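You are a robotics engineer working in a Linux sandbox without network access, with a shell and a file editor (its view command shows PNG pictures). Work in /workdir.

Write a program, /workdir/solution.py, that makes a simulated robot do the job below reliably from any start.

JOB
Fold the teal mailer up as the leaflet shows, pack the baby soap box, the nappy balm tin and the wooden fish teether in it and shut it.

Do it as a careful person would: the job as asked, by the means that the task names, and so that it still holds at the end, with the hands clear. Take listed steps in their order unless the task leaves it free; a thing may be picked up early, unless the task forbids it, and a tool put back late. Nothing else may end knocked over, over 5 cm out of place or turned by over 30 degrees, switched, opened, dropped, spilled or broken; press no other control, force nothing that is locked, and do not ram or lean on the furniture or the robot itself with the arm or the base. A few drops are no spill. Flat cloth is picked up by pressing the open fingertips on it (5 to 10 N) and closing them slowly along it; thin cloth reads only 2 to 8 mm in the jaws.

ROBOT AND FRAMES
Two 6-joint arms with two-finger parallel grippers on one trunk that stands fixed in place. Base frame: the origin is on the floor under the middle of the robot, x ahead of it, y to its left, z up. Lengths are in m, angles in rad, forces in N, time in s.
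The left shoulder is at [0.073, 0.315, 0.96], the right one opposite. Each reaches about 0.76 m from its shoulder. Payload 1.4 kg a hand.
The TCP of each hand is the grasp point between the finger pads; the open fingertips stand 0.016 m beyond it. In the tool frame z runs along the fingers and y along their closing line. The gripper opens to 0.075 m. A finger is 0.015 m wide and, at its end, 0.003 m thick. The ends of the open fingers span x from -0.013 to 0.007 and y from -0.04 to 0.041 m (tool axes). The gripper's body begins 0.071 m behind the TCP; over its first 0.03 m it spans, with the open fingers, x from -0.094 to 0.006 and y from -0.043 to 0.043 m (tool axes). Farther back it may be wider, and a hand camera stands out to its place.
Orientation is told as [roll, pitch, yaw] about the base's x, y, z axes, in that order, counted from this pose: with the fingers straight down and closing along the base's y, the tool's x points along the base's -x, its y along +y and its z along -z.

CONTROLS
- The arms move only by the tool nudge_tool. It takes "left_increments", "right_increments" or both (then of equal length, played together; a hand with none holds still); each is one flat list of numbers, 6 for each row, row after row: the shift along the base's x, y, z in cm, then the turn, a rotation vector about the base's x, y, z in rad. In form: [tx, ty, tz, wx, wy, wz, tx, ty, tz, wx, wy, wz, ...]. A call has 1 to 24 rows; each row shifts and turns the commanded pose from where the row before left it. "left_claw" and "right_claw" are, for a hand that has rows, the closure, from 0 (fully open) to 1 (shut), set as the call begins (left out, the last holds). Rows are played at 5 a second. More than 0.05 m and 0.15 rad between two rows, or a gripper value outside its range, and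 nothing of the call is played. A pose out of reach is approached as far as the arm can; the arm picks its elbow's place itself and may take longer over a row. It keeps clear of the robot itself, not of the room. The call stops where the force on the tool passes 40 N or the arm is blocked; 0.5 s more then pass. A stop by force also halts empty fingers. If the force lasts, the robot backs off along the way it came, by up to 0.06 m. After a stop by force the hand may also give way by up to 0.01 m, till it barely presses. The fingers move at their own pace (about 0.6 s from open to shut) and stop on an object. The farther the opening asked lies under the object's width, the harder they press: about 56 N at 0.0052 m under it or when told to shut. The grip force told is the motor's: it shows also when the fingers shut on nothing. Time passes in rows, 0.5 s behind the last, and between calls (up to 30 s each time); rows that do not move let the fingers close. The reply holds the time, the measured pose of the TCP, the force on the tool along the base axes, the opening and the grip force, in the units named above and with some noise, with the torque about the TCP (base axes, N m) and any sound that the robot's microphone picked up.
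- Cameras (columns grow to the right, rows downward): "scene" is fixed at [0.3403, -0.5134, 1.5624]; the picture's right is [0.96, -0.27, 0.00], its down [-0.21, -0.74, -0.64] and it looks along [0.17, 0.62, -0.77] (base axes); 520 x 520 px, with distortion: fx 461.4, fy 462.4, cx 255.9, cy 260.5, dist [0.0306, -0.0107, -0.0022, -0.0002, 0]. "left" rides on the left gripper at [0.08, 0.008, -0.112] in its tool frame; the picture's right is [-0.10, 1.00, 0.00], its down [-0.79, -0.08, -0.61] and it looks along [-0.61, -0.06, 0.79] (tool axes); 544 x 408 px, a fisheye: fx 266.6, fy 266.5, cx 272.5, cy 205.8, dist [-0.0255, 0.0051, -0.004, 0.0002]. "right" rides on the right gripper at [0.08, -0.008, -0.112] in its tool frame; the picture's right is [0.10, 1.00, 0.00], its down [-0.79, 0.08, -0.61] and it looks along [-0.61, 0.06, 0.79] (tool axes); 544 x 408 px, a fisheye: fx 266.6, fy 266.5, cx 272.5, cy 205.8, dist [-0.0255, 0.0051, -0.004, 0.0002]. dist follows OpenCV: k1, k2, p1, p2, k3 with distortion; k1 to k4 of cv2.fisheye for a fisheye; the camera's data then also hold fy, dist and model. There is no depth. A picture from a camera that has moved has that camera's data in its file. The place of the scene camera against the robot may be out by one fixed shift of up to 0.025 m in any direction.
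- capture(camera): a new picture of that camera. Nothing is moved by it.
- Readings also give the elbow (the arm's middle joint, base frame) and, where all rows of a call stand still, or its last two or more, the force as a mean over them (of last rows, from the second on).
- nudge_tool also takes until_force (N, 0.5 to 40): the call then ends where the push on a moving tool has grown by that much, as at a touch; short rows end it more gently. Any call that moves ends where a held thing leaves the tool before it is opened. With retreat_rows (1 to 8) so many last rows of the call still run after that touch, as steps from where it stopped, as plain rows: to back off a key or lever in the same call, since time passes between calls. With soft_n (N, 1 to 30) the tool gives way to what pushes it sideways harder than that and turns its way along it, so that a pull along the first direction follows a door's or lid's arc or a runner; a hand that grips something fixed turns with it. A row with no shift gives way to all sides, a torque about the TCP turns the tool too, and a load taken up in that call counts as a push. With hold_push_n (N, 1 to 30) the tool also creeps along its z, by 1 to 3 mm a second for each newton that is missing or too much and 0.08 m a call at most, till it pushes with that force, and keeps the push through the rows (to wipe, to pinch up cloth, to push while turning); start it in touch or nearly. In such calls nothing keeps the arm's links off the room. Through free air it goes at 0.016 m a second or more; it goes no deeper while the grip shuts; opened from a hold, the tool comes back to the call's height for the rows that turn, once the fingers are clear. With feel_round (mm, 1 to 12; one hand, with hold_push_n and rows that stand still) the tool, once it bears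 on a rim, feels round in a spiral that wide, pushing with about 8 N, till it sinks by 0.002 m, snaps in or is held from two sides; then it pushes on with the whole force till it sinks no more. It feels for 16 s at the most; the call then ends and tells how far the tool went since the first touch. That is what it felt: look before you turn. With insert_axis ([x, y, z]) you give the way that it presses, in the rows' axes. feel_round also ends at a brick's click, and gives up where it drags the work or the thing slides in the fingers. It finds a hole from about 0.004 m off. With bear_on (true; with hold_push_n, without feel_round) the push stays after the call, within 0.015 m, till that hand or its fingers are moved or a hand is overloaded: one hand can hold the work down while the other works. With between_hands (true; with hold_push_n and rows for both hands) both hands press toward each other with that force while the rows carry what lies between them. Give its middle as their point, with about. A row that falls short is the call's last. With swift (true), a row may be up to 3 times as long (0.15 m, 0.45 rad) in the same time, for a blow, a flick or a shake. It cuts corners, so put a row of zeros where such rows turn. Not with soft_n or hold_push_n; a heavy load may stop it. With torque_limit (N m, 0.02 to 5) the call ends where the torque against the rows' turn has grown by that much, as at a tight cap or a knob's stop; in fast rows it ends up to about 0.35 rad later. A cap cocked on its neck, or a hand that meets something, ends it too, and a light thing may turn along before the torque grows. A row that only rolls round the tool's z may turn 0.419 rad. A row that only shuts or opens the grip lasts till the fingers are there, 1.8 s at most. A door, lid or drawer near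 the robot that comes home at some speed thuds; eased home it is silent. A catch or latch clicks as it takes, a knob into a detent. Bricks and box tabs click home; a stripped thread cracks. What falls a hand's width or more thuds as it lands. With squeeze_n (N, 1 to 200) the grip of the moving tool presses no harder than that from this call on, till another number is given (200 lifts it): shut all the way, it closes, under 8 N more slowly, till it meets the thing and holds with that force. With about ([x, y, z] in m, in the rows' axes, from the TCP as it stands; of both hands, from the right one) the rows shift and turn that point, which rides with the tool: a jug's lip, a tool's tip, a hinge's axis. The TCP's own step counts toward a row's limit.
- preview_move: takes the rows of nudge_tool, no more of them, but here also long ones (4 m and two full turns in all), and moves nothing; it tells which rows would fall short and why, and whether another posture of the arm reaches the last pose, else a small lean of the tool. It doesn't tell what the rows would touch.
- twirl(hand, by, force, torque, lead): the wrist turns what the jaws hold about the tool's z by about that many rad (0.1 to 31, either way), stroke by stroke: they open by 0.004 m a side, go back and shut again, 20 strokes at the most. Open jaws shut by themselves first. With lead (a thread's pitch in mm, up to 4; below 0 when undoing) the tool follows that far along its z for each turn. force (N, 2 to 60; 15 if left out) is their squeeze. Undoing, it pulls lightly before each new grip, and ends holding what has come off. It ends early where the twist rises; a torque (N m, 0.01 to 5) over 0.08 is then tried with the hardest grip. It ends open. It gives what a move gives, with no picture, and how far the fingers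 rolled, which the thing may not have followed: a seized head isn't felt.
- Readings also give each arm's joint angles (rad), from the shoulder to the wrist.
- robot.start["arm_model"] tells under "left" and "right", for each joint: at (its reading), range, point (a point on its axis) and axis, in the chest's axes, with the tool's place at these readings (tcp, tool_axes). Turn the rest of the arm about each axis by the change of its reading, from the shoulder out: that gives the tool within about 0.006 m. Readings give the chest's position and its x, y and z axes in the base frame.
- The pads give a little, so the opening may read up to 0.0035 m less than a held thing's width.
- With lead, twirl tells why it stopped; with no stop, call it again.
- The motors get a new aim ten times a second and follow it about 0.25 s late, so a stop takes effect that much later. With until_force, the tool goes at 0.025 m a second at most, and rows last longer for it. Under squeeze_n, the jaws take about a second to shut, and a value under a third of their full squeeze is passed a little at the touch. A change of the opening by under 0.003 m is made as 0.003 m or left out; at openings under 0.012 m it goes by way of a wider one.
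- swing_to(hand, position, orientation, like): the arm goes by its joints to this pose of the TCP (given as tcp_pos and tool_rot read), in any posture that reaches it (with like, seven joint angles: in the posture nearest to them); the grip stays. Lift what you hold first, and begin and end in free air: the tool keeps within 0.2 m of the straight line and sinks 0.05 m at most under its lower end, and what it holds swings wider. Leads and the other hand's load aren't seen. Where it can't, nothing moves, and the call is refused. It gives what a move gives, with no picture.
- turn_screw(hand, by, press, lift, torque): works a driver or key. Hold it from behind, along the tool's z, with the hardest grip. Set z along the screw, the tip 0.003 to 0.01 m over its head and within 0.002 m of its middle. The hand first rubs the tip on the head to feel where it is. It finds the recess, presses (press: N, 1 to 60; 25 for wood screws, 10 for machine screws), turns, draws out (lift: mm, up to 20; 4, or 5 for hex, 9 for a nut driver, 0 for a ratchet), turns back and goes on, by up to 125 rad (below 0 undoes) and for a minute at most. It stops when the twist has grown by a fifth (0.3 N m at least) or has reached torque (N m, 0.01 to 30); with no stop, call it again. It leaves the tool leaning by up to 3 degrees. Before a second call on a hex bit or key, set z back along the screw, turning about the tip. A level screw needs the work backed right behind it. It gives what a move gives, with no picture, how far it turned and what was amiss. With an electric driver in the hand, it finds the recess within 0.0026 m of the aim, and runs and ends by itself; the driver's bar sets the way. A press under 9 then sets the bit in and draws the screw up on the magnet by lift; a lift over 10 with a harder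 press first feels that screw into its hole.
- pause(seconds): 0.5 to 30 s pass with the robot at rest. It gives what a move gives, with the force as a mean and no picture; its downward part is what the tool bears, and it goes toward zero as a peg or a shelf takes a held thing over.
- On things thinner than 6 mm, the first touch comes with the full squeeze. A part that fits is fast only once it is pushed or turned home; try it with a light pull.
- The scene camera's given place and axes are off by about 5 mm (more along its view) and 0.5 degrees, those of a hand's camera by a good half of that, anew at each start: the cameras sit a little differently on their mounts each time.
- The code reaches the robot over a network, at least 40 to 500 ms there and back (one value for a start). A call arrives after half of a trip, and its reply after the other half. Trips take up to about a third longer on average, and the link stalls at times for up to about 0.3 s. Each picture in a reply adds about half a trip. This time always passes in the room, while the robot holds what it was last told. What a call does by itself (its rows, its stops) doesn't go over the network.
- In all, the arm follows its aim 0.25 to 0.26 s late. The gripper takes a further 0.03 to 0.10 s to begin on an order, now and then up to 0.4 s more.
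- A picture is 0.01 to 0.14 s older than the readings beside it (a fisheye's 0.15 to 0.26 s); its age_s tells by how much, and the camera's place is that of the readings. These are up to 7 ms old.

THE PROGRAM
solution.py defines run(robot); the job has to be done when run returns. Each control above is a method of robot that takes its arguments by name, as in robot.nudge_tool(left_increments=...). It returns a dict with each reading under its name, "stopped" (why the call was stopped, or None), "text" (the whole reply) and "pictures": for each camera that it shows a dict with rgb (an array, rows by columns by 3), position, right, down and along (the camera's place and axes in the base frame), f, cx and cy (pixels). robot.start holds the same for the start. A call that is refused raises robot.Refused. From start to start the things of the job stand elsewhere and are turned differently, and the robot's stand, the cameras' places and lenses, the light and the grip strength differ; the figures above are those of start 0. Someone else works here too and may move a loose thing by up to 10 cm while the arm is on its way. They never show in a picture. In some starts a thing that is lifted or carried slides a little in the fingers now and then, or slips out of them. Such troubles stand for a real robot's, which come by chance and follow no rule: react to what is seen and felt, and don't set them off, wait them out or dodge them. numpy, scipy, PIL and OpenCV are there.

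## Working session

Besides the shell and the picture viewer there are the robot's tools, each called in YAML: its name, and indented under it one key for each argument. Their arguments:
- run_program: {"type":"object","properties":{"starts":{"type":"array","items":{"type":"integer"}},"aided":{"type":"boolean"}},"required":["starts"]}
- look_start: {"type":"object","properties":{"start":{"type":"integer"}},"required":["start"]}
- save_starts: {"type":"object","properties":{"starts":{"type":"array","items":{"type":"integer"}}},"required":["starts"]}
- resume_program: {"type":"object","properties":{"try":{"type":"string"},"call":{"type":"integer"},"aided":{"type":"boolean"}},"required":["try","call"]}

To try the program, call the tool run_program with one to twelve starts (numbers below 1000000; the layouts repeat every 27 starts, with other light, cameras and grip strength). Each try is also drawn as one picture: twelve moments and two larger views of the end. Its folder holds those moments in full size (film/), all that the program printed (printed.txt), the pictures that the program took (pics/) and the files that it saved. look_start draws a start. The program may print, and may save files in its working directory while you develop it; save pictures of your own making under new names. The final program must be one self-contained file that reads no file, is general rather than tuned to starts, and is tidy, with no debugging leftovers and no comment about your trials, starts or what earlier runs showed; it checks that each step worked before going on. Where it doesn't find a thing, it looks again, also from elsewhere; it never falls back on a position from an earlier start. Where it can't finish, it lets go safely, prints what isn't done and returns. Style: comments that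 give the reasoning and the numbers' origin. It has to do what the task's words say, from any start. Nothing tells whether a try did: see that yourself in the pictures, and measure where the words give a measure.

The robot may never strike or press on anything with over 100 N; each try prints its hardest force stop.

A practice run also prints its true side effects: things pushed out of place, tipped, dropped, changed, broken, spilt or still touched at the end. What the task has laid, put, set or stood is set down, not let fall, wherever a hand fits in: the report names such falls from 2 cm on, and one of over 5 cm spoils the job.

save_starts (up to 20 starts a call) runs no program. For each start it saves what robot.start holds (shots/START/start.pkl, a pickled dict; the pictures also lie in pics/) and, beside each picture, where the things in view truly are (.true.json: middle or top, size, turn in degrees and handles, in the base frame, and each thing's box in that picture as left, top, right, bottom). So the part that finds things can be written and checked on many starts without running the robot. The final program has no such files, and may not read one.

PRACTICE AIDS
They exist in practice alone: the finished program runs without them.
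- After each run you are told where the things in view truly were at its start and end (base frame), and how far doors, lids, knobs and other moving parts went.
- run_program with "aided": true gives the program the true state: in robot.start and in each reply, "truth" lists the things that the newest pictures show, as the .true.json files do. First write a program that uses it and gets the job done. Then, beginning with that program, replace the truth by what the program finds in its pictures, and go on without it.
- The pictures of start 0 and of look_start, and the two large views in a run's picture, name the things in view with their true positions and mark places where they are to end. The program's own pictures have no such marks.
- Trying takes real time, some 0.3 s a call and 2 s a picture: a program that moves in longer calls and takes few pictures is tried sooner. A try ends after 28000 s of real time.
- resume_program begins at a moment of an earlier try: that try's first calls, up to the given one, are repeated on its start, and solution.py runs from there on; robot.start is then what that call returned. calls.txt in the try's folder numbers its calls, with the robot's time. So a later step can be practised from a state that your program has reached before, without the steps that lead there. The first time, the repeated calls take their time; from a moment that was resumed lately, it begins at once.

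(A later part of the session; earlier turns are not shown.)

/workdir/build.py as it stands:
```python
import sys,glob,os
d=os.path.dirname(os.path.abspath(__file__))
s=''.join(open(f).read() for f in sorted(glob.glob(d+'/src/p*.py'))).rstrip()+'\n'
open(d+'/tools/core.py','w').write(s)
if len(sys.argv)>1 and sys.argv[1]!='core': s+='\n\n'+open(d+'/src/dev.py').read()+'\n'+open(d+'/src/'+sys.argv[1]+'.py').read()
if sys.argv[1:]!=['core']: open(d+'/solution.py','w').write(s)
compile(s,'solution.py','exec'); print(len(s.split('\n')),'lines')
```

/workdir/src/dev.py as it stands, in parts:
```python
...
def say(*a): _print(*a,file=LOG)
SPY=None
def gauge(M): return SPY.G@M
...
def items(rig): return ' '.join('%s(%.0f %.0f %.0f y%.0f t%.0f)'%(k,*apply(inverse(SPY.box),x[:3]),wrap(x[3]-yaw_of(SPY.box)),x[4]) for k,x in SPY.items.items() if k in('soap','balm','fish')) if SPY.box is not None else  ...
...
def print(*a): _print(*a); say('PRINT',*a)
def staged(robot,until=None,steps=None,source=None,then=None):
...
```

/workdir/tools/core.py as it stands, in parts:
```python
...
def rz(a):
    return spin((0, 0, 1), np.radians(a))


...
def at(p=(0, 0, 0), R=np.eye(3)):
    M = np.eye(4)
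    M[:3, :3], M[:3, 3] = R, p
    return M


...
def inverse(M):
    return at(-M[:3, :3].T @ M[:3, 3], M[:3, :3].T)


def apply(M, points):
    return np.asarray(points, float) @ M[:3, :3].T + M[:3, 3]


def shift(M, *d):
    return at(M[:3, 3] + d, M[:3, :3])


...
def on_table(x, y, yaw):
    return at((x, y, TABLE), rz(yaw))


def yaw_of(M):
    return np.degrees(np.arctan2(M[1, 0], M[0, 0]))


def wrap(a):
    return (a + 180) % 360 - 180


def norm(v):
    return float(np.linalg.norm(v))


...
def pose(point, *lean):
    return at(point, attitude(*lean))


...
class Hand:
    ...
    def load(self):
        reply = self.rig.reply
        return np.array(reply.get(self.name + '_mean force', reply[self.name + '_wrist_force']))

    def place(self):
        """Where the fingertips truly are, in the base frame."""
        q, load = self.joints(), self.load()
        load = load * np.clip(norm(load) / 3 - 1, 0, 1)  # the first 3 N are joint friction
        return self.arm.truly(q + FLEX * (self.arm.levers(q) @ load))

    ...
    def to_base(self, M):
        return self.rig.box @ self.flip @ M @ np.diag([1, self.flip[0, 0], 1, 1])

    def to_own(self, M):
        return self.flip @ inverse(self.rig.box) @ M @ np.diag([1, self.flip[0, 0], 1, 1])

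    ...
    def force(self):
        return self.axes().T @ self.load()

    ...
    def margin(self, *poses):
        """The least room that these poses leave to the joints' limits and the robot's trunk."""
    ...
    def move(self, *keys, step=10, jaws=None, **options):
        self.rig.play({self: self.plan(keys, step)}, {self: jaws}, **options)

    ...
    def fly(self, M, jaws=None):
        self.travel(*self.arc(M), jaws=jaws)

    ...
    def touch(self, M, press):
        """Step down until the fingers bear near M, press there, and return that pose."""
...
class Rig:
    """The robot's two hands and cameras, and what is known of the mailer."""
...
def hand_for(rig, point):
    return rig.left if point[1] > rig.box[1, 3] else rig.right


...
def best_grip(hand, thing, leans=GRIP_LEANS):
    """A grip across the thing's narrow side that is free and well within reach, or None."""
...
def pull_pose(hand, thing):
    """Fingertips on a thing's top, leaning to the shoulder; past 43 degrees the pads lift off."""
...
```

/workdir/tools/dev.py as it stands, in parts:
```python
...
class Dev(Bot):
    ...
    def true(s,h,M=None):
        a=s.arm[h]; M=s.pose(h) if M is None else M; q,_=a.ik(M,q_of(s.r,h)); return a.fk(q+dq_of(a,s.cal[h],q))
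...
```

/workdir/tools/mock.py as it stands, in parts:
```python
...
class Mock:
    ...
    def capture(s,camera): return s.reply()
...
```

```bash
cd /workdir; cat src/p6_fold.py
```

```text
# ----------------------------------------------------------------------------------- folding
# A crease springs back by 13 degrees and by two fifths of the rest, so each is folded far beyond
# its place, or else held there by the next panel.

OVERVIEW = pose((160, -50, 180), -90, 5)  # sees the whole mailer, from beside the raised lid
WORKPLACE = on_table(410, 0, -90)  # for the mailer, once its walls stand
BY_THE_WING = pose((180, 110, 100), -90, 10, 10)


def look(rig, hand, spreads, M=OVERVIEW, slide=8, guesses=({},)):
    """Measure the mailer's place and the creases named in `spreads` from the pose M.

    `guesses` are the states that it may be in, each as the angles that differ from those known.
    """
    def fit_picture():
        view = rig.view(hand)
        return max((measure(view, rig.box, {**rig.angles, **guess}, spreads, slide)
                    for guess in guesses), key=lambda fit: fit.score)

    if M is not None:
        hand.fly(M)
    fit = fit_picture()
    if M is not None and not fit.good(0.68):  # a true fit finds some four fifths of its edges
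        hand.fly(shift(M, 30, -15, 35))
        fit = fit_picture()
    if not fit.good(0.5):
        raise Failed('the mailer does not look as it should')
    rig.box, rig.angles = fit.box, fit.angles
    return fit


def by_wing(angle, radius, level, side):
    """Shut fingertips on a circle round the crease of the flat lid's wing."""
    return pose((92.3, 172, level) + ry(-angle) @ (radius, 0, 0), -90, 17, side)


def lift_wing(rig):
    """Raise a lid wing, which is short enough to be rubbed up, as a handle for the back wall."""
    hand = rig.right
    look(rig, hand, {'wing right': 10})
    rig.left.press_on(pose((-10, 165, 4), -20, 40), 20)
    # Pressed against the cut edge, 49 mm from the crease, the fingertips take it up by friction.
    hand.fly(by_wing(0, 58, 40, 12), jaws=0)
    level = hand.touch(by_wing(0, 58, 0, 12), 3)[2, 3]
    hand.move((by_wing(0, 47, level, 12), (-3, 0, -3)), step=3)
    edge = hand.tip()[0] - 92.3
    hand.move((by_wing(0, edge, level, 12), (-10, 0, -2)))
    hand.move(*[(by_wing(a, edge, level, 12), ry(-a) @ (-10, 0, 0)) for a in range(7, 43, 7)],
              step=3)
    hand.move(by_wing(42, edge + 10, level, 12), by_wing(42, edge + 14, level + 20, 12), step=6)
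    # That leaves a gap under it, for a leaning hand to go in and sweep it over.
    hand.travel(by_wing(30, 70, 0, 45))
    level = hand.touch(by_wing(0, 57, 0, 45), 2)[2, 3]
    hand.move((by_wing(0, 44, level, 45), (0, 0, -1)), step=4)
    hand.move(*[by_wing(a, r, level, 45) for a, r in ((15, 41), (30, 39), (50, 37), (98, 36))],
              step=5)
    hand.move(*[by_wing(a, r, level, 45) for a, r in ((70, 36), (40, 38), (35, 70))], step=8)
    rig.angles['wing right'] = 48
    look(rig, hand, {'wing right': 20}, BY_THE_WING)
    if rig.angles['wing right'] < 30:
        raise Failed('the lid wing has not come up')


def on_wing(back, lid, wing, lean, out=0):
    """A fork on the wing, its tips 20 mm from the crease; `lean` swings the hand in its plane."""
    grip = pose((124.3 + out, 168, 0), -90, lean, 90)
    return panel('wing right', back, lid, wing) @ backed(grip, -12)


# Back wall, lid, wing and lean on the way over: the lid trails, as its crease bends under the pull.
OVER_THE_BACK = [(18, -3, 44, 17), (38, -12, 40, 14), (58, -24, 34, 5), (80, -35, 26, -8),
                 (100, -42, 16, -18), (120, -47, 6, -24), (140, -52, -4, -28),
                 (155, -58, -12, -28), (168, -66, -16, -28), (176, -72, -16, -28)]


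def raise_back(rig):
    """Pull the lid by its wing right over the floor, which leaves the back wall standing."""
    hand = rig.right
    rig.left.press_on(pose((20, -38, 4), 0, 15, -45), 22)
    look(rig, hand, {'wing right': 8, **dict.fromkeys(rig.angles, 8)}, BY_THE_WING, slide=4)
    back, lid, wing = [rig.angles.get(name, 0) for name in ('back', 'lid', 'wing right')]
    keys = [key for key in OVER_THE_BACK if key[0] > back + 10]
    hand.fly(on_wing(back, lid, wing, keys[0][3], 45), jaws=20)
    hand.move(on_wing(back, lid, wing, keys[0][3]), step=6)
    hand.pinch('lid wing')
    push, aside = FREE, 0
    for key in keys + keys[-1:]:
        rig.angles.update(back=max(back, key[0] / 2), lid=key[1] / 2)  # if it were let go here
        push = hand.follow(shift(on_wing(*key), aside, 0, 0), push * (0, 1, 1), most=24)
        # Along the crease the hand gives way, or it would drag the blank from under the other.
        aside += 0.25 * hand.force()[0] * (abs(hand.force()[0]) > 3)
        if not hand.holds_card():
            raise Failed('the lid wing slipped out of the fingers')
    hand.move((shift(on_wing(150, -58, -10, -26), aside, 0, 0), push / 3),
              shift(on_wing(120, -44, 5, -22), aside, 0, 0), on_wing(100, -36, 25, -14),
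              on_wing(90, -33, 45, -5))
    hand.withdraw(25, 45)
    rig.angles.update({'back': 85, 'lid': -25, 'wing right': 10,
                       'back ear right': -40, 'back ear left': -40})
    look(rig, hand, {'back': 10, 'lid': 10, 'wing right': 15, 'back ear right': 20,
                     'back ear left': 20})
    if rig.angles['back'] < 74:
        raise Failed('the back wall does not stand')


def on_front(front, height=36):
    """A fork on the front wall, `height` from its crease, leaning out to the hand's own side."""
    return panel('front', front) @ pose((45, -54 - height, 0), 0, 30, -90)


def tipped(angle, v):
    """The mailer tipped backwards over the line at v on the table."""
    return about((0, v, 0), rx(-angle))


def lift_front(rig, hand, tipper):
    """Tip the mailer by its lid, take the front wall as it comes off the table, and stand it up."""
    front = rig.angles['front']
    hand.fly(pose((190, -30, 190), 0, 25, -20), jaws=64)
    on_lid = apply(panel('lid', rig.angles['back'], rig.angles['lid']), [(0, 190, 45), (0, 190, 3)])
    tipper.move(shift(tipper.goal(), 0, 0, 12))
    tipper.travel(pose((0, 10, 90), 0, 15, -45), pose(on_lid[0], 0, 15, -45))
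    # The back ears stand out behind the wall, so the mailer rolls over a line 30 mm behind it.
    # Of the fingers' 55 degrees, about 15 go into the creases.
    tipper.move(*[pose(apply(tipped(a, 85), on_lid[1]), 0, 15 + a / 5.5, a / 2.2 - 45)
                  for a in range(0, 56, 11)], step=8)
    angles = {**rig.angles, 'back': rig.angles['back'] - 9, 'lid': rig.angles['lid'] - 5,
              'back ear right': -25, 'back ear left': -25}
    view, spreads = rig.view(hand), {'back': 5, 'lid': 5, 'back ear right': 10, 'back ear left': 10}
    fit = max((Fit(view, shift(rig.box @ tipped(a, 85), slid, 0, 0), angles, spreads, 1e-3, (8, 3))
               for a in (30, 38, 46) for slid in (0, 12)), key=lambda fit: fit.score)
    if not fit.good(0.6):
        raise Failed('the mailer is not tipped as it should be')
    mailer = inverse(rig.box) @ fit.error @ fit.box
    hand.travel(mailer @ on_front(front, 92))
    hand.move(mailer @ on_front(front, 33))
    hand.pinch('front wall')
    tipper.move(backed(tipper.goal(), 50), step=12)
    tipper.travel(pose((200, 30, 200), -20, 20, -20))
    rig.box, rig.angles = WORKPLACE, {**angles, 'front': 60, 'back': 79, 'lid': -28}
    hand.move(*[shift(tipped(tilt, 54) @ on_front(max(front, angle)), 0, 0, z) for tilt, angle, z in
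                ((45, 0, 25), (35, 25, 20), (22, 55, 12), (8, 80, 8), (0, 90, 12))])


def raise_front(rig):
    """Fold the front wall beyond upright, and go on holding it."""
    hand = rig.right
    look(rig, hand, {'front': 10, 'back': 5, 'lid': 5})
    if rig.angles['front'] < 45:
        lift_front(rig, hand, rig.left)
    else:
        hold_front(rig, hand)
    height = hand.touch(on_front(90), 8)[2, 3] - HALF
    hand.move((on_front(105, height), (0, 2, -8)), (on_front(118, height), (0, 4, -8)), step=6)
    hand.move((on_front(90, height), (0, 0, -10)))
    rig.angles['front'] = 89
    look(rig, rig.left, {'front': 5, 'back': 8, 'lid': 8, 'wing right': 8, 'back ear right': 15,
                         'back ear left': 15}, slide=12)
    if not hand.holds_card() or rig.angles['front'] < 75:
        raise Failed('the front wall does not stand')


def astray(rig):
    return norm((rig.box - WORKPLACE)[:3, 3]) > 30 or abs(wrap(yaw_of(rig.box) + 90)) > 12


def hold_front(rig, hand):
    """Take the front wall and press it down, so that the other hand can work on the far side."""
    if hand.holds_card():
        return
    other = rig.other(hand)
    if other.holds_card():
        other.withdraw(24, 50)
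    other.rest()
    look(rig, hand, {'front': 5, 'back': 5, 'lid': 5})
    hand.fly(on_front(rig.angles['front'], 95), jaws=30)
    hand.move(on_front(rig.angles['front']))
    hand.pinch('front wall')
    if astray(rig):  # the next move then takes the mailer along
        rig.box = WORKPLACE
        hand.move(shift(on_front(89), 0, 0, 3), step=6)
    hand.touch(on_front(89), 10)
    rig.angles['front'] = 89


def bring_back(rig, hand):
    """Slide a mailer that has strayed to where it is in reach, unless the lid bars the way."""
    if astray(rig) and rig.angles['lid'] < 8 and not rig.other(hand).holds_card():
        hold_front(rig, hand)
        hand.withdraw(24, 50)
        look(rig, hand, {'lid': 5}, slide=12)


def by_front_ear(angle, out=36, up=22):
    """Shut fingertips behind the front ear, `out` from its crease and `up` from the floor."""
    point = apply(panel('front ear right', 90, angle), (99.8 + out, -54 - up, -4))
    return pose(point, -90, np.interp(angle, [0, 165], [25, -5]), 45)


def by_back_ear(angle, back, up=24):
    """The same for the back ear; the hand leans more and more to stay clear of the lid."""
    point = apply(panel('back ear right', back, angle), (133.8, 54 + up, -4))
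    turns = [0, 45, 90, 135, 165]
    return pose(point, -90, np.interp(angle, turns, [0, 10, 25, 40, 45]),
                np.interp(angle, turns, [48, 46, 40, 25, 20]))


def set_up_back(hand):
    """Push the back wall upright by its lid, whose weight would otherwise draw it down again."""
    def behind_lid(back, lid):
        return pose(apply(panel('lid', back, lid), (88, 140, -8)), -90, 0, 70)

    hand.move(pose((145, 100, 45), -90, 0, 60), behind_lid(70, -40), step=15)
    hand.move(behind_lid(80, -25), behind_lid(93, 0), step=6)  # at 93 the ear meets the floor
    hand.move(behind_lid(80, -25), behind_lid(72, -35), step=4)
    hand.move(pose((155, 105, 60), -90, 0, 60), step=15)


def fold_ears(rig, hand):
    """Sweep each ear flat against its wall, from where it springs back to a right angle."""
    side = hand.side
    hold_front(rig, rig.other(hand))
    look(rig, hand, {'front': 3, 'back': 5, 'lid': 5, 'back ear' + side: 15})
    back = max(80, rig.angles['back'])
    hand.fly(shift(by_front_ear(-25), 20, 0, 70), jaws=0)
    hand.move(by_front_ear(-25), step=15)
    hand.move(*map(by_front_ear, np.linspace(0, 172, 9)))
    hand.move(*map(by_front_ear, (130, 100, 75)), shift(by_front_ear(70), 20, 0, 60), step=15)
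    behind = by_back_ear(-45, back, 26)
    hand.travel(pose((180, 40, 80), -90, 5, 45), shift(behind, 40, 15, 30))
    hand.move(behind, step=15)
    hand.move(*[by_back_ear(a, min(88, back + 4)) for a in np.linspace(-25, 172, 11)],
              (by_back_ear(172, min(88, back + 4)), (0, 2 * (back > 86), 0)))
    hand.move(*[by_back_ear(a, back) for a in (130, 100, 70)], step=15)
    if back < 86:  # no side wall holds it yet, so the sweep has pushed it over a little
        hand.move(pose((135, 45, 40), -90, 0, 60), step=15)
        set_up_back(hand)
    # An ear that the hand has brushed outwards would stop the side wall from rising.
    hand.move(pose((160, 10, 55), -90, 10, 45), by_front_ear(30, 28, 32), step=15)
    hand.move(by_front_ear(80, 28, 32), by_front_ear(115, 28, 32))
    hand.move(by_front_ear(70, 28, 32), pose((160, -30, 70), -90, 10, 40))
    rig.angles.update({'front ear' + side: 86, 'back ear' + side: 84})
    ears = {'front ear' + side: 10, 'back ear' + side: 10}
    look(rig, hand, {'front': 3, 'back': 5, 'lid': 5, **ears}, pose((170, -20, 110), -90, 10, 20))
    if min(rig.angles[ear] for ear in ears) < 60:
        raise Failed('a%s ear has not stayed folded' % side)


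# A rolled side wall's outer, top and inner crease: sprung open, stuck on its tabs, and locked.
SPRUNG, STUCK, LOCKED = (52, 50, 55), (90, 70, 107), (90, 90, 90)


def side_wall(side, outer, top, inner):
    return {'outer' + side: outer, 'top' + side: top, 'inner' + side: inner}


def by_inner_wall(outer, top, inner, side, jaws=0, out=38):
    """The inboard fingertip on the inner wall's back, `out` from its crease."""
    point = apply(panel('inner right', outer, top, inner), (168.1 + out, -10, -3))
    R = attitude(-90, 15, side)
    return at(point + R[:, 1] * np.sign(R[0, 1]) * jaws / 2, R)


def raise_side(rig, hand):
    """Lift the side wall, stand it against the ears and bend its upper half in over them."""
    holder, side = rig.other(hand), hand.side
    held = at(holder.tip(), holder.goal()[:3, :3])

    def rolled(angle, press):
        return about((105, 0, 0), ry(angle)) @ held, (0, 0, -press)

    # Rolling the mailer by 8 degrees, which leaves no fold, lifts this side's end off the table.
    hand.fly(pose((250, -10, 70), -90, 10, 45), jaws=0)
    hand.move(pose((242, -10, 7), -90, 10, 45))
    holder.move(rolled(4, 10), rolled(8, 10))
    hand.move(pose((208, -10, 7), -90, 10, 45), pose((208, -10, 17), -90, 10, 45))
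    holder.move(rolled(4, 10), rolled(0, 18))
    rig.box = shift(rig.box, *holder.axes() @ ((holder.tip() - held[:3, 3]) * (1, 1, 0)))
    hand.move(by_inner_wall(25, 0, 0, 45), by_inner_wall(40, 0, 0, 40))
    # The inboard finger folds, and the outboard one keeps the outer wall from bulging.
    hand.move(by_inner_wall(55, 0, 0, 30, 44), jaws=44, step=7)
    hand.move(by_inner_wall(75, 0, 0, 25, 44), by_inner_wall(92, 0, 0, 20, 44))
    rig.angles.update({**side_wall(side, 87, 7, 6), 'front ear' + side: 89, 'back ear' + side: 89})
    look(rig, hand, {'front': 3, 'back': 3, 'lid': 3, 'outer' + side: 5}, None, slide=5)
    if rig.angles['outer' + side] < 75:
        raise Failed('the%s side wall has not come up' % side)
    hand.move(by_inner_wall(92, 0, 0, 20, 22, 32), jaws=22, step=3)
    hand.move(*[by_inner_wall(*key, 22, 30) for key in
                ((90, 25, 10, 15), (90, 45, 22, 8), (90, 58, 33, 0))], step=6)
    rig.angles.update(side_wall(side, *SPRUNG))
    # As they open, the inboard finger pulls the wall upright and the outboard one gets past it.
    hand.move(over_side(50, 66, 68), jaws=68, step=2)
    hand.move(over_side(52, 47, 68), step=6)


def over_side(u, z, jaws, side=0):
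    """The fingers astride the side wall, with the inboard fingertip at u and z."""
    R = attitude(-90, 18, side)
    return at((u, -10, z) + R[:, 1] * np.sign(R[0, 1]) * jaws / 2, R)


def gather_side(hand):
    """Get the fingers round a side wall that has been rolled before and has sprung open."""
    def by_outer_wall(outer, side, jaws):
        R = attitude(-90, 15, side)
        point = apply(panel('outer right', outer), (141, -10, -2))
        return at(point - R[:, 1] * np.sign(R[0, 1]) * jaws / 2, R)

    hand.fly(backed(by_outer_wall(35, 50, 75), 70), jaws=75)
    hand.move(*[by_outer_wall(*key, 75) for key in ((35, 50), (55, 48), (72, 40), (88, 25))])
    hand.move(by_outer_wall(88, 12, 58), jaws=58, step=5)


def roll_side(rig, hand):
    """Roll the side wall over the ears and squeeze it shut, so that its tabs click home."""
    side = hand.side
    hold_front(rig, rig.other(hand))
    if rig.angles.get('inner' + side, 0) < 20:
        rig.heard = ''
        raise_side(rig, hand)
    else:
        if rig.angles['back'] < 84:  # its ear then stands too high for the top strip
            hand.fly(pose((210, 100, 70), -90, 0, 60), jaws=0)
            set_up_back(hand)
            hand.move(pose((210, 90, 80), -90, 0, 55), step=20)
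        gather_side(hand)
    # Only a push close to the narrow top strip folds it far enough to press the tabs down later.
    for key in ((64, 55, 48, 12), (80, 62, 31, 25), (88, 65, 20, 38)):
        hand.move(over_side(*key), jaws=key[2], step=4)
    hand.move((over_side(88, 60, 20, 38), (-1, 0, -10)),
              (over_side(88, 56, 20, 38), (-1, 0, -20)), step=4)
    hand.move(over_side(80, 56, 31, 22), jaws=31, step=4)
    hand.move((over_side(79, 37, 31), (0, 0, -4)), (over_side(75, 14, 31), (0, 0, -2)), step=4)
    # The tabs ride up on the floor, and would jam under a grip above 25 mm or one that bears down.
    hand.move(over_side(82, 17, 23), jaws=23, step=3)
    hand.move(over_side(90, 20, 15), jaws=15, step=3)
    # The squeeze brings them over the slots, but they would skip back as it ends. Rocking makes
    # the pads slip, so that they walk down and drag the tabs in.
    hand.grip(0, squeeze_n=13)
    for _ in range(3):
        M = at(hand.tip(), hand.goal()[:3, :3])
        if 'click' not in rig.heard and M[2, 3] > 8:
            rocked = about(M[:3, 3], rx(18)) @ M
            hand.move((M, (0, 0, -20)), (rocked, (0, 0, -22)), (M, (0, 0, -22)), step=5)
    hand.relax()
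    u, v, _ = hand.tip()
    hand.grip(26, squeeze_n=200)
    hand.move(pose((u, v, 80), -90, 20), step=20)
    # Turned across the top strip, the fingertips are sure to bear on its inner edge.
    hand.move(pose((u - 1, -5, 75), -55, -2), jaws=0)
    M = hand.touch(pose((u - 1, -5, 63), -55, -2), 20)
    if M[2, 3] > 57 and abs(hand.tip()[0] - M[0, 3]) < 6:  # else the wall has sprung open
        hand.move((M, (0, 0, -31)))
    hand.move(shift(M, 0, 0, 30))
    if 'click' not in rig.heard:
        look(rig, hand, {'back': 5, 'lid': 5, **side_wall(side, 4, 4, 4)}, slide=4,
             guesses=[side_wall(side, *state) for state in (SPRUNG, STUCK)])
        raise Failed('the%s side wall has not locked' % side)
    rig.angles.update(side_wall(side, *LOCKED), back=89)
    look(rig, hand, {'back': 5, 'lid': 5})
```

```bash
cd /workdir; sed -n 100,200p runs/135_start69/calls.txt | cut -c1-170; ls runs | grep -E "start(15|42)$" | tail; ls runs/135_start69/pics | head -80 | grep png | tr '\n' ' '
```

```text
100 179.8 s nudge_tool
101 182.7 s nudge_tool
102 184.1 s pause
103 184.4 s capture
104 186.1 s nudge_tool
105 187.7 s nudge_tool
106 188.8 s nudge_tool
107 189.9 s nudge_tool
108 191.0 s nudge_tool
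109 192.1 s nudge_tool
110 193.1 s nudge_tool
111 194.2 s nudge_tool
112 195.2 s nudge_tool
113 196.4 s nudge_tool
114 199.7 s nudge_tool
115 201.4 s nudge_tool
116 202.5 s nudge_tool
117 204.1 s nudge_tool
118 205.4 s pause
119 205.8 s capture
120 207.8 s nudge_tool
121 209.2 s pause
122 209.5 s capture
123 211.2 s nudge_tool
124 215.3 s nudge_tool
125 216.6 s pause
126 217.0 s capture
127 218.4 s nudge_tool
128 220.0 s nudge_tool
129 221.4 s pause
130 221.8 s capture
131 223.2 s nudge_tool
132 225.2 s nudge_tool
133 226.6 s pause
134 226.9 s capture
135 228.9 s nudge_tool
136 234.0 s nudge_tool
137 235.3 s pause
138 235.7 s capture
139 237.9 s nudge_tool
140 239.6 s nudge_tool
141 240.6 s nudge_tool
142 241.7 s nudge_tool
143 242.8 s nudge_tool
144 244.0 s nudge_tool
145 245.0 s nudge_tool
146 246.1 s nudge_tool
147 247.4 s nudge_tool
148 248.5 s nudge_tool
149 251.7 s nudge_tool
150 253.4 s nudge_tool
151 254.5 s nudge_tool
152 255.8 s nudge_tool
153 257.3 s pause
154 257.7 s capture
155 259.3 s nudge_tool
156 260.7 s pause
157 261.0 s capture
158 263.0 s nudge_tool
159 264.6 s nudge_tool
160 265.7 s nudge_tool
161 266.8 s nudge_tool
162 267.9 s nudge_tool
163 268.9 s nudge_tool
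164 270.0 s nudge_tool
165 271.2 s nudge_tool
166 272.3 s nudge_tool
167 273.4 s nudge_tool
168 276.6 s nudge_tool
169 278.3 s nudge_tool
170 279.4 s nudge_tool
171 280.6 s nudge_tool
172 282.0 s pause
173 282.4 s capture
174 284.0 s nudge_tool
175 287.7 s nudge_tool
176 289.0 s pause
177 289.4 s capture
178 290.9 s nudge_tool
179 292.4 s nudge_tool
180 293.8 s pause
181 294.2 s capture
182 295.6 s nudge_tool
183 297.6 s nudge_tool
184 299.0 s pause
185 299.3 s capture
186 301.3 s nudge_tool
187 305.4 s nudge_tool
188 306.7 s pause
189 307.1 s capture
190 308.8 s nudge_tool
191 310.4 s nudge_tool
192 311.5 s nudge_tool
193 312.6 s nudge_tool
194 313.6 s nudge_tool
195 314.7 s nudge_tool
196 318.0 s nudge_tool
197 319.7 s nudge_tool
198 321.3 s nudge_tool
199 322.6 s pause
200 323.0 s capture
108_start15
111_start15
116_start15
117_start15
122_start42
000_left.png 000_right.png 000_scene.png 006_left.png 010_left.png 014_left.png 018_left.png 022_left.png 026_left.png 030_left.png 034_left.png 038_left.png 043_right.png 047_right.png 051_right.png 055_right.png 059_right.png 063_right.png 067_right.png 071_right.png 074_right.png 081_left.png 086_right.png 091_left.png 096_right.png 099_right.png 116_left.png 130_left.png 148_left.png 151_left.png 156_left.png 160_right.png 164_left.png 169_left.png 187_left.png 190_left.png 208_left.png 212_left.png 216_right.png 221_left.png 
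```

```bash
cd /workdir; python3 - <<'E'
import cv2,numpy as np,glob,os
fs=sorted(glob.glob('runs/135_start69/pics/*_left.png'))
fs=[f for f in fs if 110<int(os.path.basename(f)[:3])<270][:12]
ims=[cv2.putText(cv2.resize(cv2.imread(f),None,fx=.75,fy=.75),os.path.basename(f),(5,15),0,.5,(0,255,255),1) for f in fs]
while len(ims)%4: ims.append(ims[0]*0)
cv2.imwrite('v/a.png',np.vstack([np.hstack(ims[i:i+4]) for i in range(0,len(ims),4)]))
E
for r in 117_start15 122_start42; do awk '/==== slide_blank/{f=1} /==== lift_wing/{f=0} f' runs/$r/log.txt | grep -E "soap|touch" | cut -c1-150 | head -14; done
```

```text
#63 seek soap 290 0.70 [676. 461.] err (18 14 -91.2)
#67 seek soap 290 0.65 [ 467. -163.] err (-503 416 -165.2)
#71 seek soap 290 1.03 [693. 451.] err (3 1 -179.2)
#85 released soap(-418 200 9 y-147 t0) balm(-316 61 9 y-15 t0) fish(346 273 9 y-78 t0)
#99 released soap(-419 199 9 y-146 t0) balm(-250 109 9 y-15 t0) fish(345 274 9 y-77 t0)
#103 seek soap 130 0.67 [651. 436.] err (3 46 -179.2)
#108 seek soap 290 0.66 [679. 460.] err (16 11 -91.2)
#112 seek soap 290 0.55 [ 323. -175.] err (-467 556 -21.2)
#116 seek soap 290 1.04 [692. 451.] err (3 2 0.8)
#119 seek soap 130 0.86 [679. 448.] err (5 15 178.8)
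#122 seek soap 130 0.73 [686. 446.] err (1 9 -1.2)
#132 touch left [447.6 317.   25.3] F [2. 4. 5.]
#138 seek soap 130 1.10 [630. 437.] err (3 2 0.8)
#146 touch left [438.3 258.5  23.3] F [-1. -3.  6.]
```

View /workdir/v/a.png

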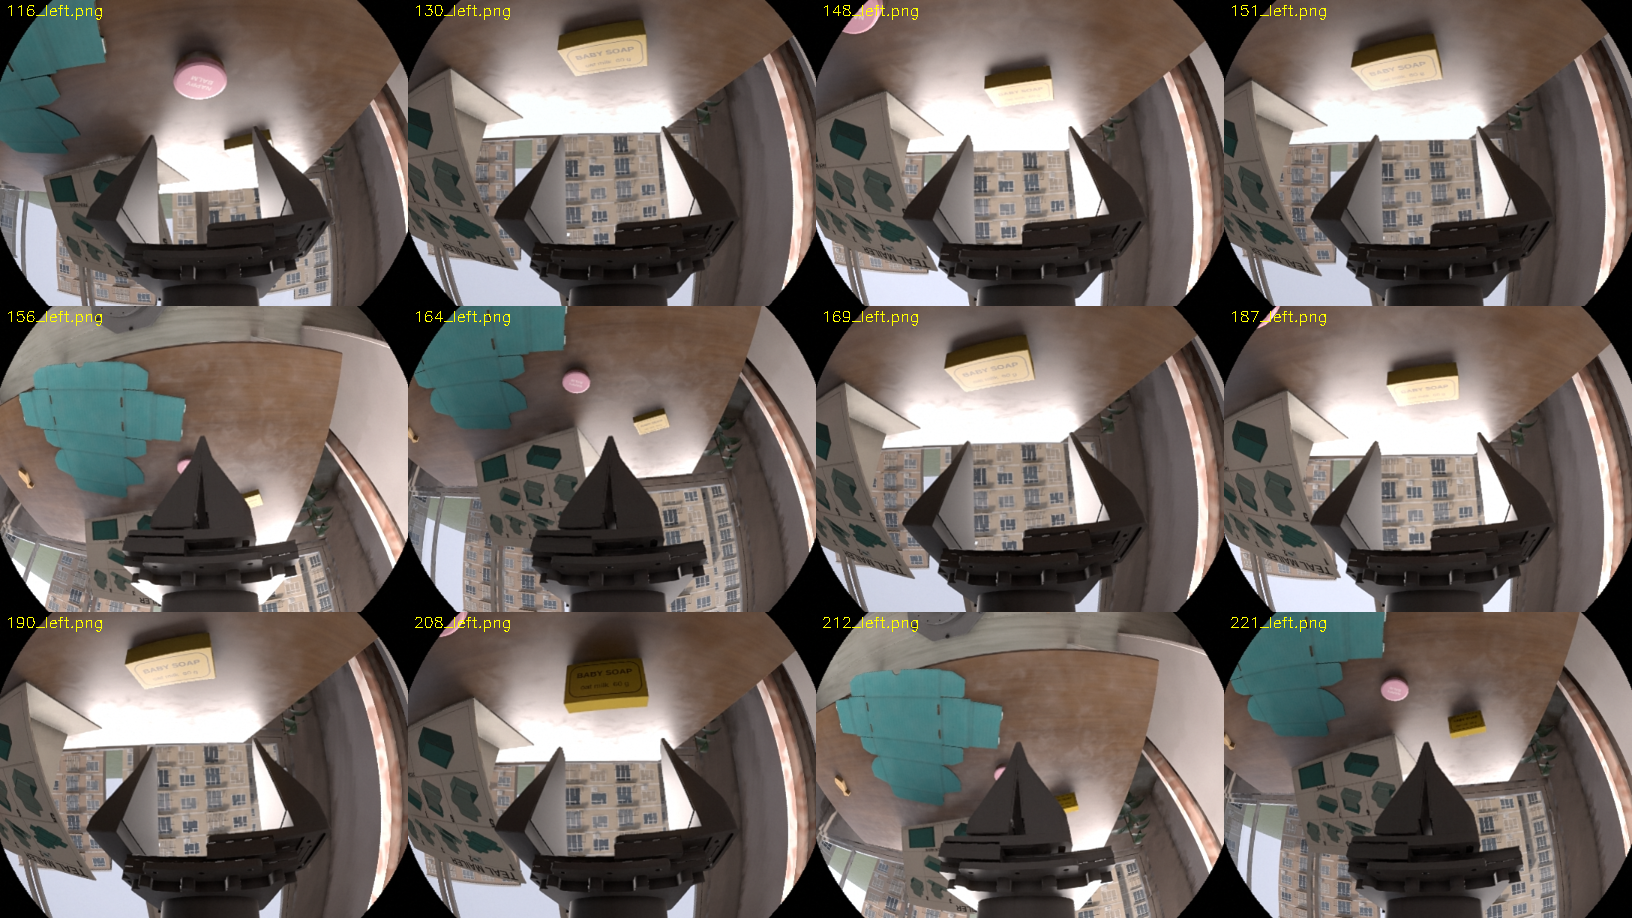

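```bash
cd /workdir; python3 build.py core; cat src/p0_head.py | sed -n 1,116p; sed -n 40,102p src/p2_arm.py; ls tools; ls shots | tr '\n' ' '
```

```text
2027 lines
"""Fold the teal mailer, pack the soap box, the balm tin and the fish teether, and shut it.

Lengths are in mm, angles in degrees (joints in rad) and forces in N. The mailer's frame has its
origin on the table under the middle of the floor panel, u to the right, v towards the lid, z up.
Every move is written for the right hand; the left hand plays its mirror image.

The arms read several degrees off and give way by some mm a newton. So they are first calibrated on
the flat blank, the mailer is measured again before each fold, and a push is commanded as a place
plus the force wanted there.
"""
import re
from contextlib import suppress

import cv2
import numpy as np
from scipy.spatial.transform import Rotation

TABLE = 740.0  # usual table height; what is left over goes into the arms' calibration


class Failed(Exception):
    """A step did not have the effect that it should."""


# ---------------------------------------------------------------------------------- geometry

def spin(axis, rad):
    x, y, z = axis
    c, s = np.cos(rad), np.sin(rad)
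    k = 1 - c
    return np.array([[c + x * x * k, x * y * k - z * s, x * z * k + y * s],
                     [y * x * k + z * s, c + y * y * k, y * z * k - x * s],
                     [z * x * k - y * s, z * y * k + x * s, c + z * z * k]])


def rx(a):
    return spin((1, 0, 0), np.radians(a))


def ry(a):
    return spin((0, 1, 0), np.radians(a))


def rz(a):
    return spin((0, 0, 1), np.radians(a))


def from_vector(w):
    return Rotation.from_rotvec(np.array(w, float)).as_matrix()


def turn_between(A, B):
    """Rotation vector that takes the pose A to the pose B."""
    return Rotation.from_matrix(B[:3, :3] @ A[:3, :3].T).as_rotvec()


def at(p=(0, 0, 0), R=np.eye(3)):
    M = np.eye(4)
    M[:3, :3], M[:3, 3] = R, p
    return M


def about(p, R):
    """The turn R about the point p."""
    return at(p - R @ np.array(p, float), R)


def inverse(M):
    return at(-M[:3, :3].T @ M[:3, 3], M[:3, :3].T)


def apply(M, points):
    return np.asarray(points, float) @ M[:3, :3].T + M[:3, 3]


def shift(M, *d):
    return at(M[:3, 3] + d, M[:3, :3])


def backed(M, d):
    """The hand's pose M drawn back along its fingers."""
    return M @ at((0, 0, -d))


def blend(A, B, t):
    return at(A[:3, 3] + t * (B - A)[:3, 3], from_vector(t * turn_between(A, B)) @ A[:3, :3])


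def on_table(x, y, yaw):
    return at((x, y, TABLE), rz(yaw))


def yaw_of(M):
    return np.degrees(np.arctan2(M[1, 0], M[0, 0]))


def wrap(a):
    return (a + 180) % 360 - 180


def norm(v):
    return float(np.linalg.norm(v))


def attitude(camera, back=0, side=0):
    """Fingers down and the hand's camera towards the azimuth `camera` (-90 is the robot's side).

    `back` leans the hand's body towards its camera, `side` a quarter turn to the left of that.
    """
    return rz(camera) @ rx(-side) @ ry(back) @ np.diag([1.0, -1.0, -1.0])


def pose(point, *lean):
    return at(point, attitude(*lean))


            R = R @ spin(axis, angle)
            p = points[-1] - R @ point
        return at(p, R) @ self.tool, np.array(points), np.array(axes)

    def solve(self, M):
        """Joints for the pose M, and the margin to the nearest limit (below 0: out of reach)."""
        upper, fore, last = self.links
        wrist = apply(M, self.wrist)
        out = wrist[:2] - self.points[0, :2]
        azimuth = np.arctan2(out[1], out[0])
        R = spin((0, 0, 1), -azimuth) @ M[:3, :3]
        z = R[:, 2]
        pitch = np.arctan2(z[0], z[2]) % (2 * np.pi)
        aim = np.array([norm(out) - last * np.sin(pitch), wrist[2] - last * np.cos(pitch)])
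        aim -= self.shoulder
        bend = np.arccos(np.clip((aim @ aim - upper ** 2 - fore ** 2) / (2 * upper * fore), -1, 1))
        lift = np.arctan2(*aim) - np.arctan2(fore * np.sin(bend), upper + fore * np.cos(bend))
        elbow = bend - self.crank
        x = np.array([np.cos(pitch), 0, -np.sin(pitch)])
        roll = np.arctan2(np.cross(x, R[:, 0]) @ z, x @ R[:, 0])
        q = np.array([self.sense * azimuth, lift, elbow, pitch - lift - elbow,
                      np.arccos(np.clip(self.sense * z[1], -1, 1)), self.sense * roll])
        slack = np.minimum(q - self.limits[:, 0], self.limits[:, 1] - q).min()
        return q, min(slack, (upper + fore - norm(aim)) / 125)

    def levers(self, q):
        """Metres that the fingertips move for a radian of each joint."""
        M, points, axes = self.forward(q)
        return np.cross(axes, M[:3, 3] - points) / 1000

    def weights(self, q):
        """Gravity's torque on each joint; rough masses will do, as the calibration scales it."""
        M, p, axes = self.forward(q)
        centres = np.array([(p[1] + p[2]) / 2, (p[2] + p[3]) / 2, p[4], p[5],
                            apply(M, (-46, 0, -100))])
        loads = np.outer([1.4, 1.0, 0.45, 0.4, 0.6], [0, 0, -0.0098])
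        return np.array([axes[i] @ np.cross(centres - p[i], loads)[max(i - 1, 0):].sum(0)
                         for i in range(6)])

    def misreading(self, q):
        return self.errors[OFFSETS] + self.errors[BENDING] * self.weights(q)

    def stand(self):
        """How the arm's foot truly stands against its drawing."""
        tilted = about(self.points[0], from_vector([*self.errors[TILT], 0]))
        return shift(tilted, *self.errors[FOOT])

    def truly(self, q):
        """The fingertips' true pose when the joints read q."""
        return self.stand() @ self.forward(q + self.misreading(q))[0]

    def camera(self):
        """The camera's true pose against its drawing."""
        return at(self.errors[LENS], from_vector(self.errors[GAZE]))


# An arm's errors: its camera's place (mm) and aim, its foot's place (mm) and tilt, each joint's
# zero, and its bending (rad for a newton metre); with their means and spreads on such arms.
LENS, GAZE, FOOT, TILT, OFFSETS, BENDING = np.split(np.arange(23), [3, 6, 9, 11, 17])
USUAL_ERRORS = np.r_[np.zeros(10), -0.015, 0, 0.008, -0.004, 0, 0, 0,
                     0, 0.0004, 0.0009, 0.0063, 0.009, 0]
ERROR_SPREAD = np.r_[[3] * 3, [0.005] * 3, 8, 5, 3, 0.005, 0.01, [0.012] * 3, [0.04] * 3,
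                     1e-5, 0.0003, 0.0003, 0.001, 0.002, 1e-5]
__pycache__
base.py
box.py
c1.py
c10.py
c11.py
c2.py
c3.py
c4.py
c5.py
c6.py
c7.py
c8.py
c9.py
cam.py
core.py
dev.py
ed.py
flat.py
geo.py
l1.py
l2.py
l3.py
l4.py
l5.py
l6.py
lg.py
m1.py
m2.py
mg.py
mo.py
mock.py
mont.py
o1.py
old_measure.py
r1.py
rg.py
sh.py
steps.py
sv.py
t1.py
t2.py
tab.py
w1.py
w2.py
w3.py
w4.py
0 1 10 11 12 13 14 15 16 17 18 19 2 20 21 22 23 24 25 26 3 4 5 6 7 8 9 
```

```bash
cd /workdir/tools; cat > r2.py <<'E'
from core import *
import pickle,json,glob
class R:
    def __init__(s,n): s.start=pickle.load(open('../shots/%d/start.pkl'%n,'rb'))
np.set_printoptions(suppress=True,precision=2,linewidth=200)
for n in range(27):
    rig=Rig(R(n)); T={}
    for f in glob.glob('../shots/%d/pics/*.true.json'%n):
        d=json.load(open(f)); d=d if isinstance(d,list) else d.get('things',d)
        for t in d:
            if not t['name'].startswith(('teal','mailer')): T[t['name']]=t
    out=[]
    for th in rig.things:
        if th.name in T:
            t=T[th.name]; c=t.get('centre') or t.get('top') or t.get('middle'); th.pose=on_table(1000*c[0],1000*c[1],t.get('yaw',0))
    for th in rig.things:
        if th.pose is None: continue
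        h=hand_for(rig,th.pose[:3,3])
        if best_grip(h,th) is None:
            M=pull_pose(h,th)
            d=norm((th.pose[:3,3]-h.arm.points[0])[:2])
            way=h.arm.points[0]-th.pose[:3,3]
            out.append('%s %s d=%.0f rel yaw %.0f margin %.2f lean %.0f at %s'%(th.name.split()[1],th.pose[:2,3].round(),d,wrap(yaw_of(th.pose)-np.degrees(np.arctan2(way[1],way[0]))),h.margin(M),-np.degrees(np.arcsin(M[2,0])),apply(inverse(th.pose),h.to_base(M)[:3,3]).round()))
    print(n,*out,sep=' | ')
E
python3 r2.py
```

```text
0
1 | soap [739. 185.] d=689 rel yaw 36 margin 0.06 lean 43 at [24. -0. 22.]
2
3
4
5
6
7
8
9
10
11
12
13 | fish [ 653. -179.] d=605 rel yaw 78 margin 0.41 lean 38 at [-0.  0. 22.]
14
15 | soap [689. 457.] d=648 rel yaw -84 margin 0.23 lean 43 at [-0.  0. 22.]
16
17
18
19
20
21 | soap [678. 281.] d=618 rel yaw -95 margin 0.31 lean 38 at [-0.  0. 22.]
22
23
24
25
26
```

```bash
cd /workdir; cat src/x_t.py; cat > src/x_t.py <<'E'
TRACE=False
def soap_at():
    SPY.capture(camera='left'); SPY.capture(camera='scene'); return SPY.items['soap'].round(1)
def f(rig):
    hand=rig.left; th=rig.soap
    for lean,d in ((43,0),(43,8),(40,8),(38,8),(35,8),(43,0)):
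        x=soap_at(); th.pose=gauge(on_table(x[0],x[1],x[3]))
        M=hand.to_own(th.pose); way=(hand.to_own(at(hand.arm.points[0]))-M)[:3,3]; az=np.degrees(np.arctan2(way[1],way[0]))
        way=rz(az)[:,0]
        M=pose(M[:3,3]+d*way+(0,0,th.HEIGHT+3),az,lean)
        hand.fly(shift(M,0,0,40),jaws=12)
        m=hand.margin(M)
        M=hand.touch(M,6)
        real=lambda: -np.degrees(np.arcsin(hand.place()[2,0]))
        a=real(); F=hand.force().round()
        hand.move((shift(M,*12*way),(0,0,-6)),step=6); y=soap_at(); b=real(); F2=hand.force().round()
        hand.move((shift(M,*-2*way),(0,0,-6)),step=6); z=soap_at()
        hand.move(shift(M,0,0,40))
        say(lean,d,'margin %.2f real lean %.1f %.1f'%(m,a,b),F,F2,x,'moved',(y-x)[:3],'back',(z-x)[:3])
def run(robot): staged(robot,steps=[f],source='135_start69')
E
python3 build.py x_t
```

```text
ORACLE=False; TRACE=False
def pp(hand, blank, turn, moves, trail=20, trail2=8, r=80, base=0):
    shares, arm = np.linspace(-0.5, 0.5, 6), r * hand.axes()[:, 0]
    points = [hand.to_own(at(apply(blank, MIDDLE) + (t + 0.5) * moves + rz(turn * t) @ arm))[:3, 3] for t in shares]
    azimuths = -90 + hand.flip[0, 0] * turn * shares
    u, v, _ = (points[-1] - points[0]) / norm(points[-1] - points[0])
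    return max(([pose((*p[:2], 2 * HALF), azimuth, base + back - trail * v, side + trail2 * u)
                 for p, azimuth in zip(points, azimuths)]
                for back, side in ((4, 4), (14, 4), (14, 18), (28, 18), (28, 35))),
               key=lambda path: min(0.12, hand.margin(path[0], path[-1], shift(path[-1], 0, 0, 50))))
def drag2(rig, turn, moves, press=7, lead=4, step=6, jaws=0, **k):
    paths = {hand: pp(hand, rig.calibration.blank, turn, moves, **k) for hand in rig.hands}
    for hand in rig.hands: hand.rise(75)
    rig.play({hand: hand.plan(hand.arc(shift(path[0], 0, 0, 45)), 35) for hand, path in paths.items()}, dict.fromkeys(rig.hands, jaws))
    for hand, path in paths.items():
        level = hand.touch(path[0], press)[2, 3] - path[0][2, 3]
        path = [shift(M, 0, 0, level) for M in path]
        ways = np.gradient([M[:3, 3] for M in path], axis=0)
        paths[hand] = [(M, lead * way / norm(way) - (0, 0, press)) for M, way in zip(path, ways)]
        say('   ',hand.name,'lean',np.degrees(np.arcsin(path[0][2,:2])).round())
    y0=yaw_of(SPY.box)
    for i in (0,2,4):
        rig.play({hand: hand.plan(keys[i:i+2], step) for hand, keys in paths.items()}, {})
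        SPY.capture(camera='scene'); SPY.log.pop()
        say('     turned %.1f'%wrap(yaw_of(SPY.box)-y0),*['%s lag %s F %s'%(h.name[0],(h.goal()[:3,3]-h.tip()).round(),h.force().round()) for h in rig.hands])
    rig.play({hand: hand.plan([(keys[-1][0], (0, 0, -3)), shift(keys[-1][0], 0, 0, 40)], 6) for hand, keys in paths.items()}, {})
    rig.play({hand: hand.plan(hand.arc(hand.fixed(pose((140, -30, 150), -90, 5))), 30) for hand in rig.hands}, {})
def test(rig):
    for k in [dict(r=120),dict(r=140),dict(r=120,press=14,lead=8),dict(r=155),dict(r=120),dict(r=140),dict(r=120),dict(r=140)]:
        blank = sight_blank(rig, rig.right); y0=yaw_of(blank)
        moves = apply(rig.box, MIDDLE) - apply(blank, MIDDLE); moves=moves*.3
        say('TRY',k)
        try: drag2(rig,-52 if y0>-50 else 52,moves,**k)
        except Failed as e: say('failed',e); let_go(rig)
        rig.calibration.blank = gauge(SPY.box); rig.calibration.forget_blank()
def run(robot): staged(robot,steps=[test],source='129_start49')
2193 lines
```

resume_program:
  try: "135_start69"
  call: 101
  aided: true

```text
start 69: the program ran to its end; ended at 415 s after 214 calls; force stops 0; side effects: none; picture: runs/136_start69/film.png
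truly, at the start (base frame, m): teal mailer middle [0.398, 0.097, 0.741], turned -104.0 degrees; baby soap box middle [0.689, 0.457, 0.749], turned 110.0 degrees; teal mailer inside top [0.402, 0.096, 0.743], turned -104.0 degrees; nappy balm tin middle [0.53, 0.39, 0.749], turned -118.0 degrees; wooden fish teether middle [0.469, -0.148, 0.749], turned 128.0 degrees; teal mailer right front ear middle [0.29, -0.005, 0.741], turned to -0.0 degrees (shut 90.0, open 0.0); teal mailer right wall top middle [0.359, -0.064, 0.741], turned to 0.0 degrees (shut 90.0, open 0.0); teal mailer right outer wall middle [0.367, -0.032, 0.741], turned to 0.0 degrees (shut 90.0, open 0.0); teal mailer right inner wall middle [0.352, -0.095, 0.741], turned to 0.0 degrees (shut 90.0, open 0.0); teal mailer left front ear middle [0.348, 0.236, 0.741], turned to -0.0 degrees (shut 90.0, open 0.0); teal mailer front wall middle [0.318, 0.116, 0.741], turned to -0.0 degrees (shut 90.0, open 0.0); teal mailer right back ear middle [0.448, -0.043, 0.741], turned to 0.0 degrees (shut 90.0, open 0.0); teal mailer left outer wall middle [0.429, 0.225, 0.741], turned to -0.0 degrees (shut 90.0, open 0.0); teal mailer left wall top middle [0.437, 0.257, 0.741], turned to 0.0 degrees (shut 90.0, open 0.0); teal mailer left inner wall middle [0.444, 0.288, 0.741], turned to 0.0 degrees (shut 90.0, open 0.0); teal mailer back wall middle [0.479, 0.077, 0.741], turned to -0.0 degrees (shut 90.0, open 0.0)
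truly, at the end (base frame, m): teal mailer middle [0.398, 0.097, 0.741], turned -104.0 degrees; baby soap box middle [0.719, 0.466, 0.749], turned 111.0 degrees; teal mailer inside top [0.402, 0.096, 0.743], turned -104.0 degrees; nappy balm tin middle [0.561, 0.314, 0.749], turned -119.0 degrees; wooden fish teether middle [0.581, -0.302, 0.749], turned 179.0 degrees; teal mailer right inner wall middle [0.352, -0.095, 0.741], turned to 0.0 degrees (shut 90.0, open 0.0); teal mailer left lid wing middle [0.585, 0.168, 0.741], turned to 0.0 degrees (shut 90.0, open 0.0); teal mailer left inner wall middle [0.444, 0.288, 0.741], turned to 0.0 degrees (shut 90.0, open 0.0); teal mailer right wall top middle [0.359, -0.064, 0.741], turned to 0.0 degrees (shut 90.0, open 0.0); teal mailer left back ear middle [0.506, 0.198, 0.741], turned to 0.0 degrees (shut 90.0, open 0.0); teal mailer left wall top middle [0.437, 0.257, 0.741], turned to 0.0 degrees (shut 90.0, open 0.0); teal mailer right outer wall middle [0.367, -0.032, 0.741], turned to 0.0 degrees (shut 90.0, open 0.0); teal mailer right back ear middle [0.448, -0.043, 0.741], turned to 0.0 degrees (shut 90.0, open 0.0); teal mailer left outer wall middle [0.429, 0.225, 0.741], turned to -0.0 degrees (shut 90.0, open 0.0); mailer leaflet middle [0.846, 0.104, 0.873], turned -76.0 degrees; teal mailer right lid wing middle [0.532, -0.052, 0.741], turned to 0.0 degrees (shut 90.0, open 0.0)
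truly, parts that move: teal mailer right front ear turns from 90 (shut) to 0 (open) degrees: -0 at the start, -0 to -0 on the way, -0 at the end; teal mailer right wall top turns from 90 (shut) to 0 (open) degrees: 0 at the start, 0 to 0 on the way, 0 at the end; teal mailer right outer wall turns from 90 (shut) to 0 (open) degrees: 0 at the start, 0 to 0 on the way, 0 at the end; teal mailer right inner wall turns from 90 (shut) to 0 (open) degrees: 0 at the start, 0 to 0 on the way, 0 at the end; teal mailer left front ear turns from 90 (shut) to 0 (open) degrees: -0 at the start, -0 to -0 on the way, -0 at the end; teal mailer front wall turns from 90 (shut) to 0 (open) degrees: -0 at the start, -0 to -0 on the way, -0 at the end; teal mailer right back ear turns from 90 (shut) to 0 (open) degrees: 0 at the start, 0 to 0 on the way, 0 at the end; teal mailer left outer wall turns from 90 (shut) to 0 (open) degrees: -0 at the start, -0 to -0 on the way, -0 at the end
f: a pose is out of the reach of the left arm; trying again
ok 315
```

```bash
cd /workdir; cat runs/136_start69/log.txt | cut -c1-220
```

```text
resume 0.6208555971399469
exact 0.00029999999999996696
==== f at call 101, t=183, real 0
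#113 touch left [451.  329.4  23.9] F [1. 5. 5.]
43 0 margin 0.13 real lean 40.9 46.8 [1. 5. 5.] [-2. -3.  6.] [689. 457. 749. 110.   0.] moved [6. 2. 0.] back [11.  3.  0.]
#132 touch left [451.6 330.8  26.8] F [2. 4. 6.]
43 8 margin 0.10 real lean 43.8 45.2 [2. 4. 6.] [2. 3. 3.] [700. 460. 749. 110.   0.] moved [3. 1. 0.] back [4. 1. 0.]
#150 touch left [451.4 331.7  23.2] F [2. 3. 7.]
40 8 margin -0.03 real lean 45.8 38.6 [2. 3. 7.] [1. 1. 6.] [704. 461. 749. 110.   0.] moved [3. 1. 0.] back [19.  5.  0.]
#169 touch left [455.5 347.8  23.5] F [-1. -3.  6.]
38 8 margin -0.21 real lean 48.4 45.6 [-1. -3.  6.] [-1. -6.  6.] [718. 464. 749. 110.   0.] moved [2. 1. 0.] back [2. 1. 0.]
#188 touch left [456.2 351.3  24.2] F [-0. -4.  6.]
PRINT f: a pose is out of the reach of the left arm; trying again
#213 touch left [457.8 356.8  23.4] F [-0. -6.  7.]
43 0 margin -0.12 real lean 51.8 49.0 [-0. -6.  7.] [-1.  2.  7.] [719. 465. 749. 111.   0.] moved [0. 0. 0.] back [0. 0. 0.]
#232 touch left [455.  347.9  23. ] F [-0.  1.  7.]
43 8 margin -0.06 real lean 49.2 46.9 [-0.  1.  7.] [2. 5. 6.] [719. 465. 749. 111.   0.] moved [0. 0. 0.] back [0. 0. 0.]
#251 touch left [455.9 349.3  24.7] F [-1. -4.  5.]
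40 8 margin -0.15 real lean 47.7 46.6 [-1. -4.  5.] [1. 2. 5.] [719. 465. 749. 111.   0.] moved [0. 0. 0.] back [0. 0. 0.]
#270 touch left [456.2 349.5  23.7] F [1. 2. 5.]
38 8 margin -0.22 real lean 50.4 46.7 [1. 2. 5.] [0. 2. 5.] [719. 465. 749. 111.   0.] moved [0. 0. 0.] back [0. 0. 0.]
#289 touch left [455.7 349.7  24.8] F [-0.  1.  7.]
35 8 margin -0.32 real lean 49.5 46.3 [-0.  1.  7.] [-1. -6.  5.] [719. 465. 749. 111.   0.] moved [0. 1. 0.] back [0. 1. 0.]
#308 touch left [458.5 356.5  24.4] F [1. 6. 5.]
43 0 margin -0.12 real lean 52.8 48.4 [1. 6. 5.] [-1. -4.  6.] [719. 466. 749. 111.   0.] moved [0. 0. 0.] back [0. 0. 0.]
PRINT ok 315
```

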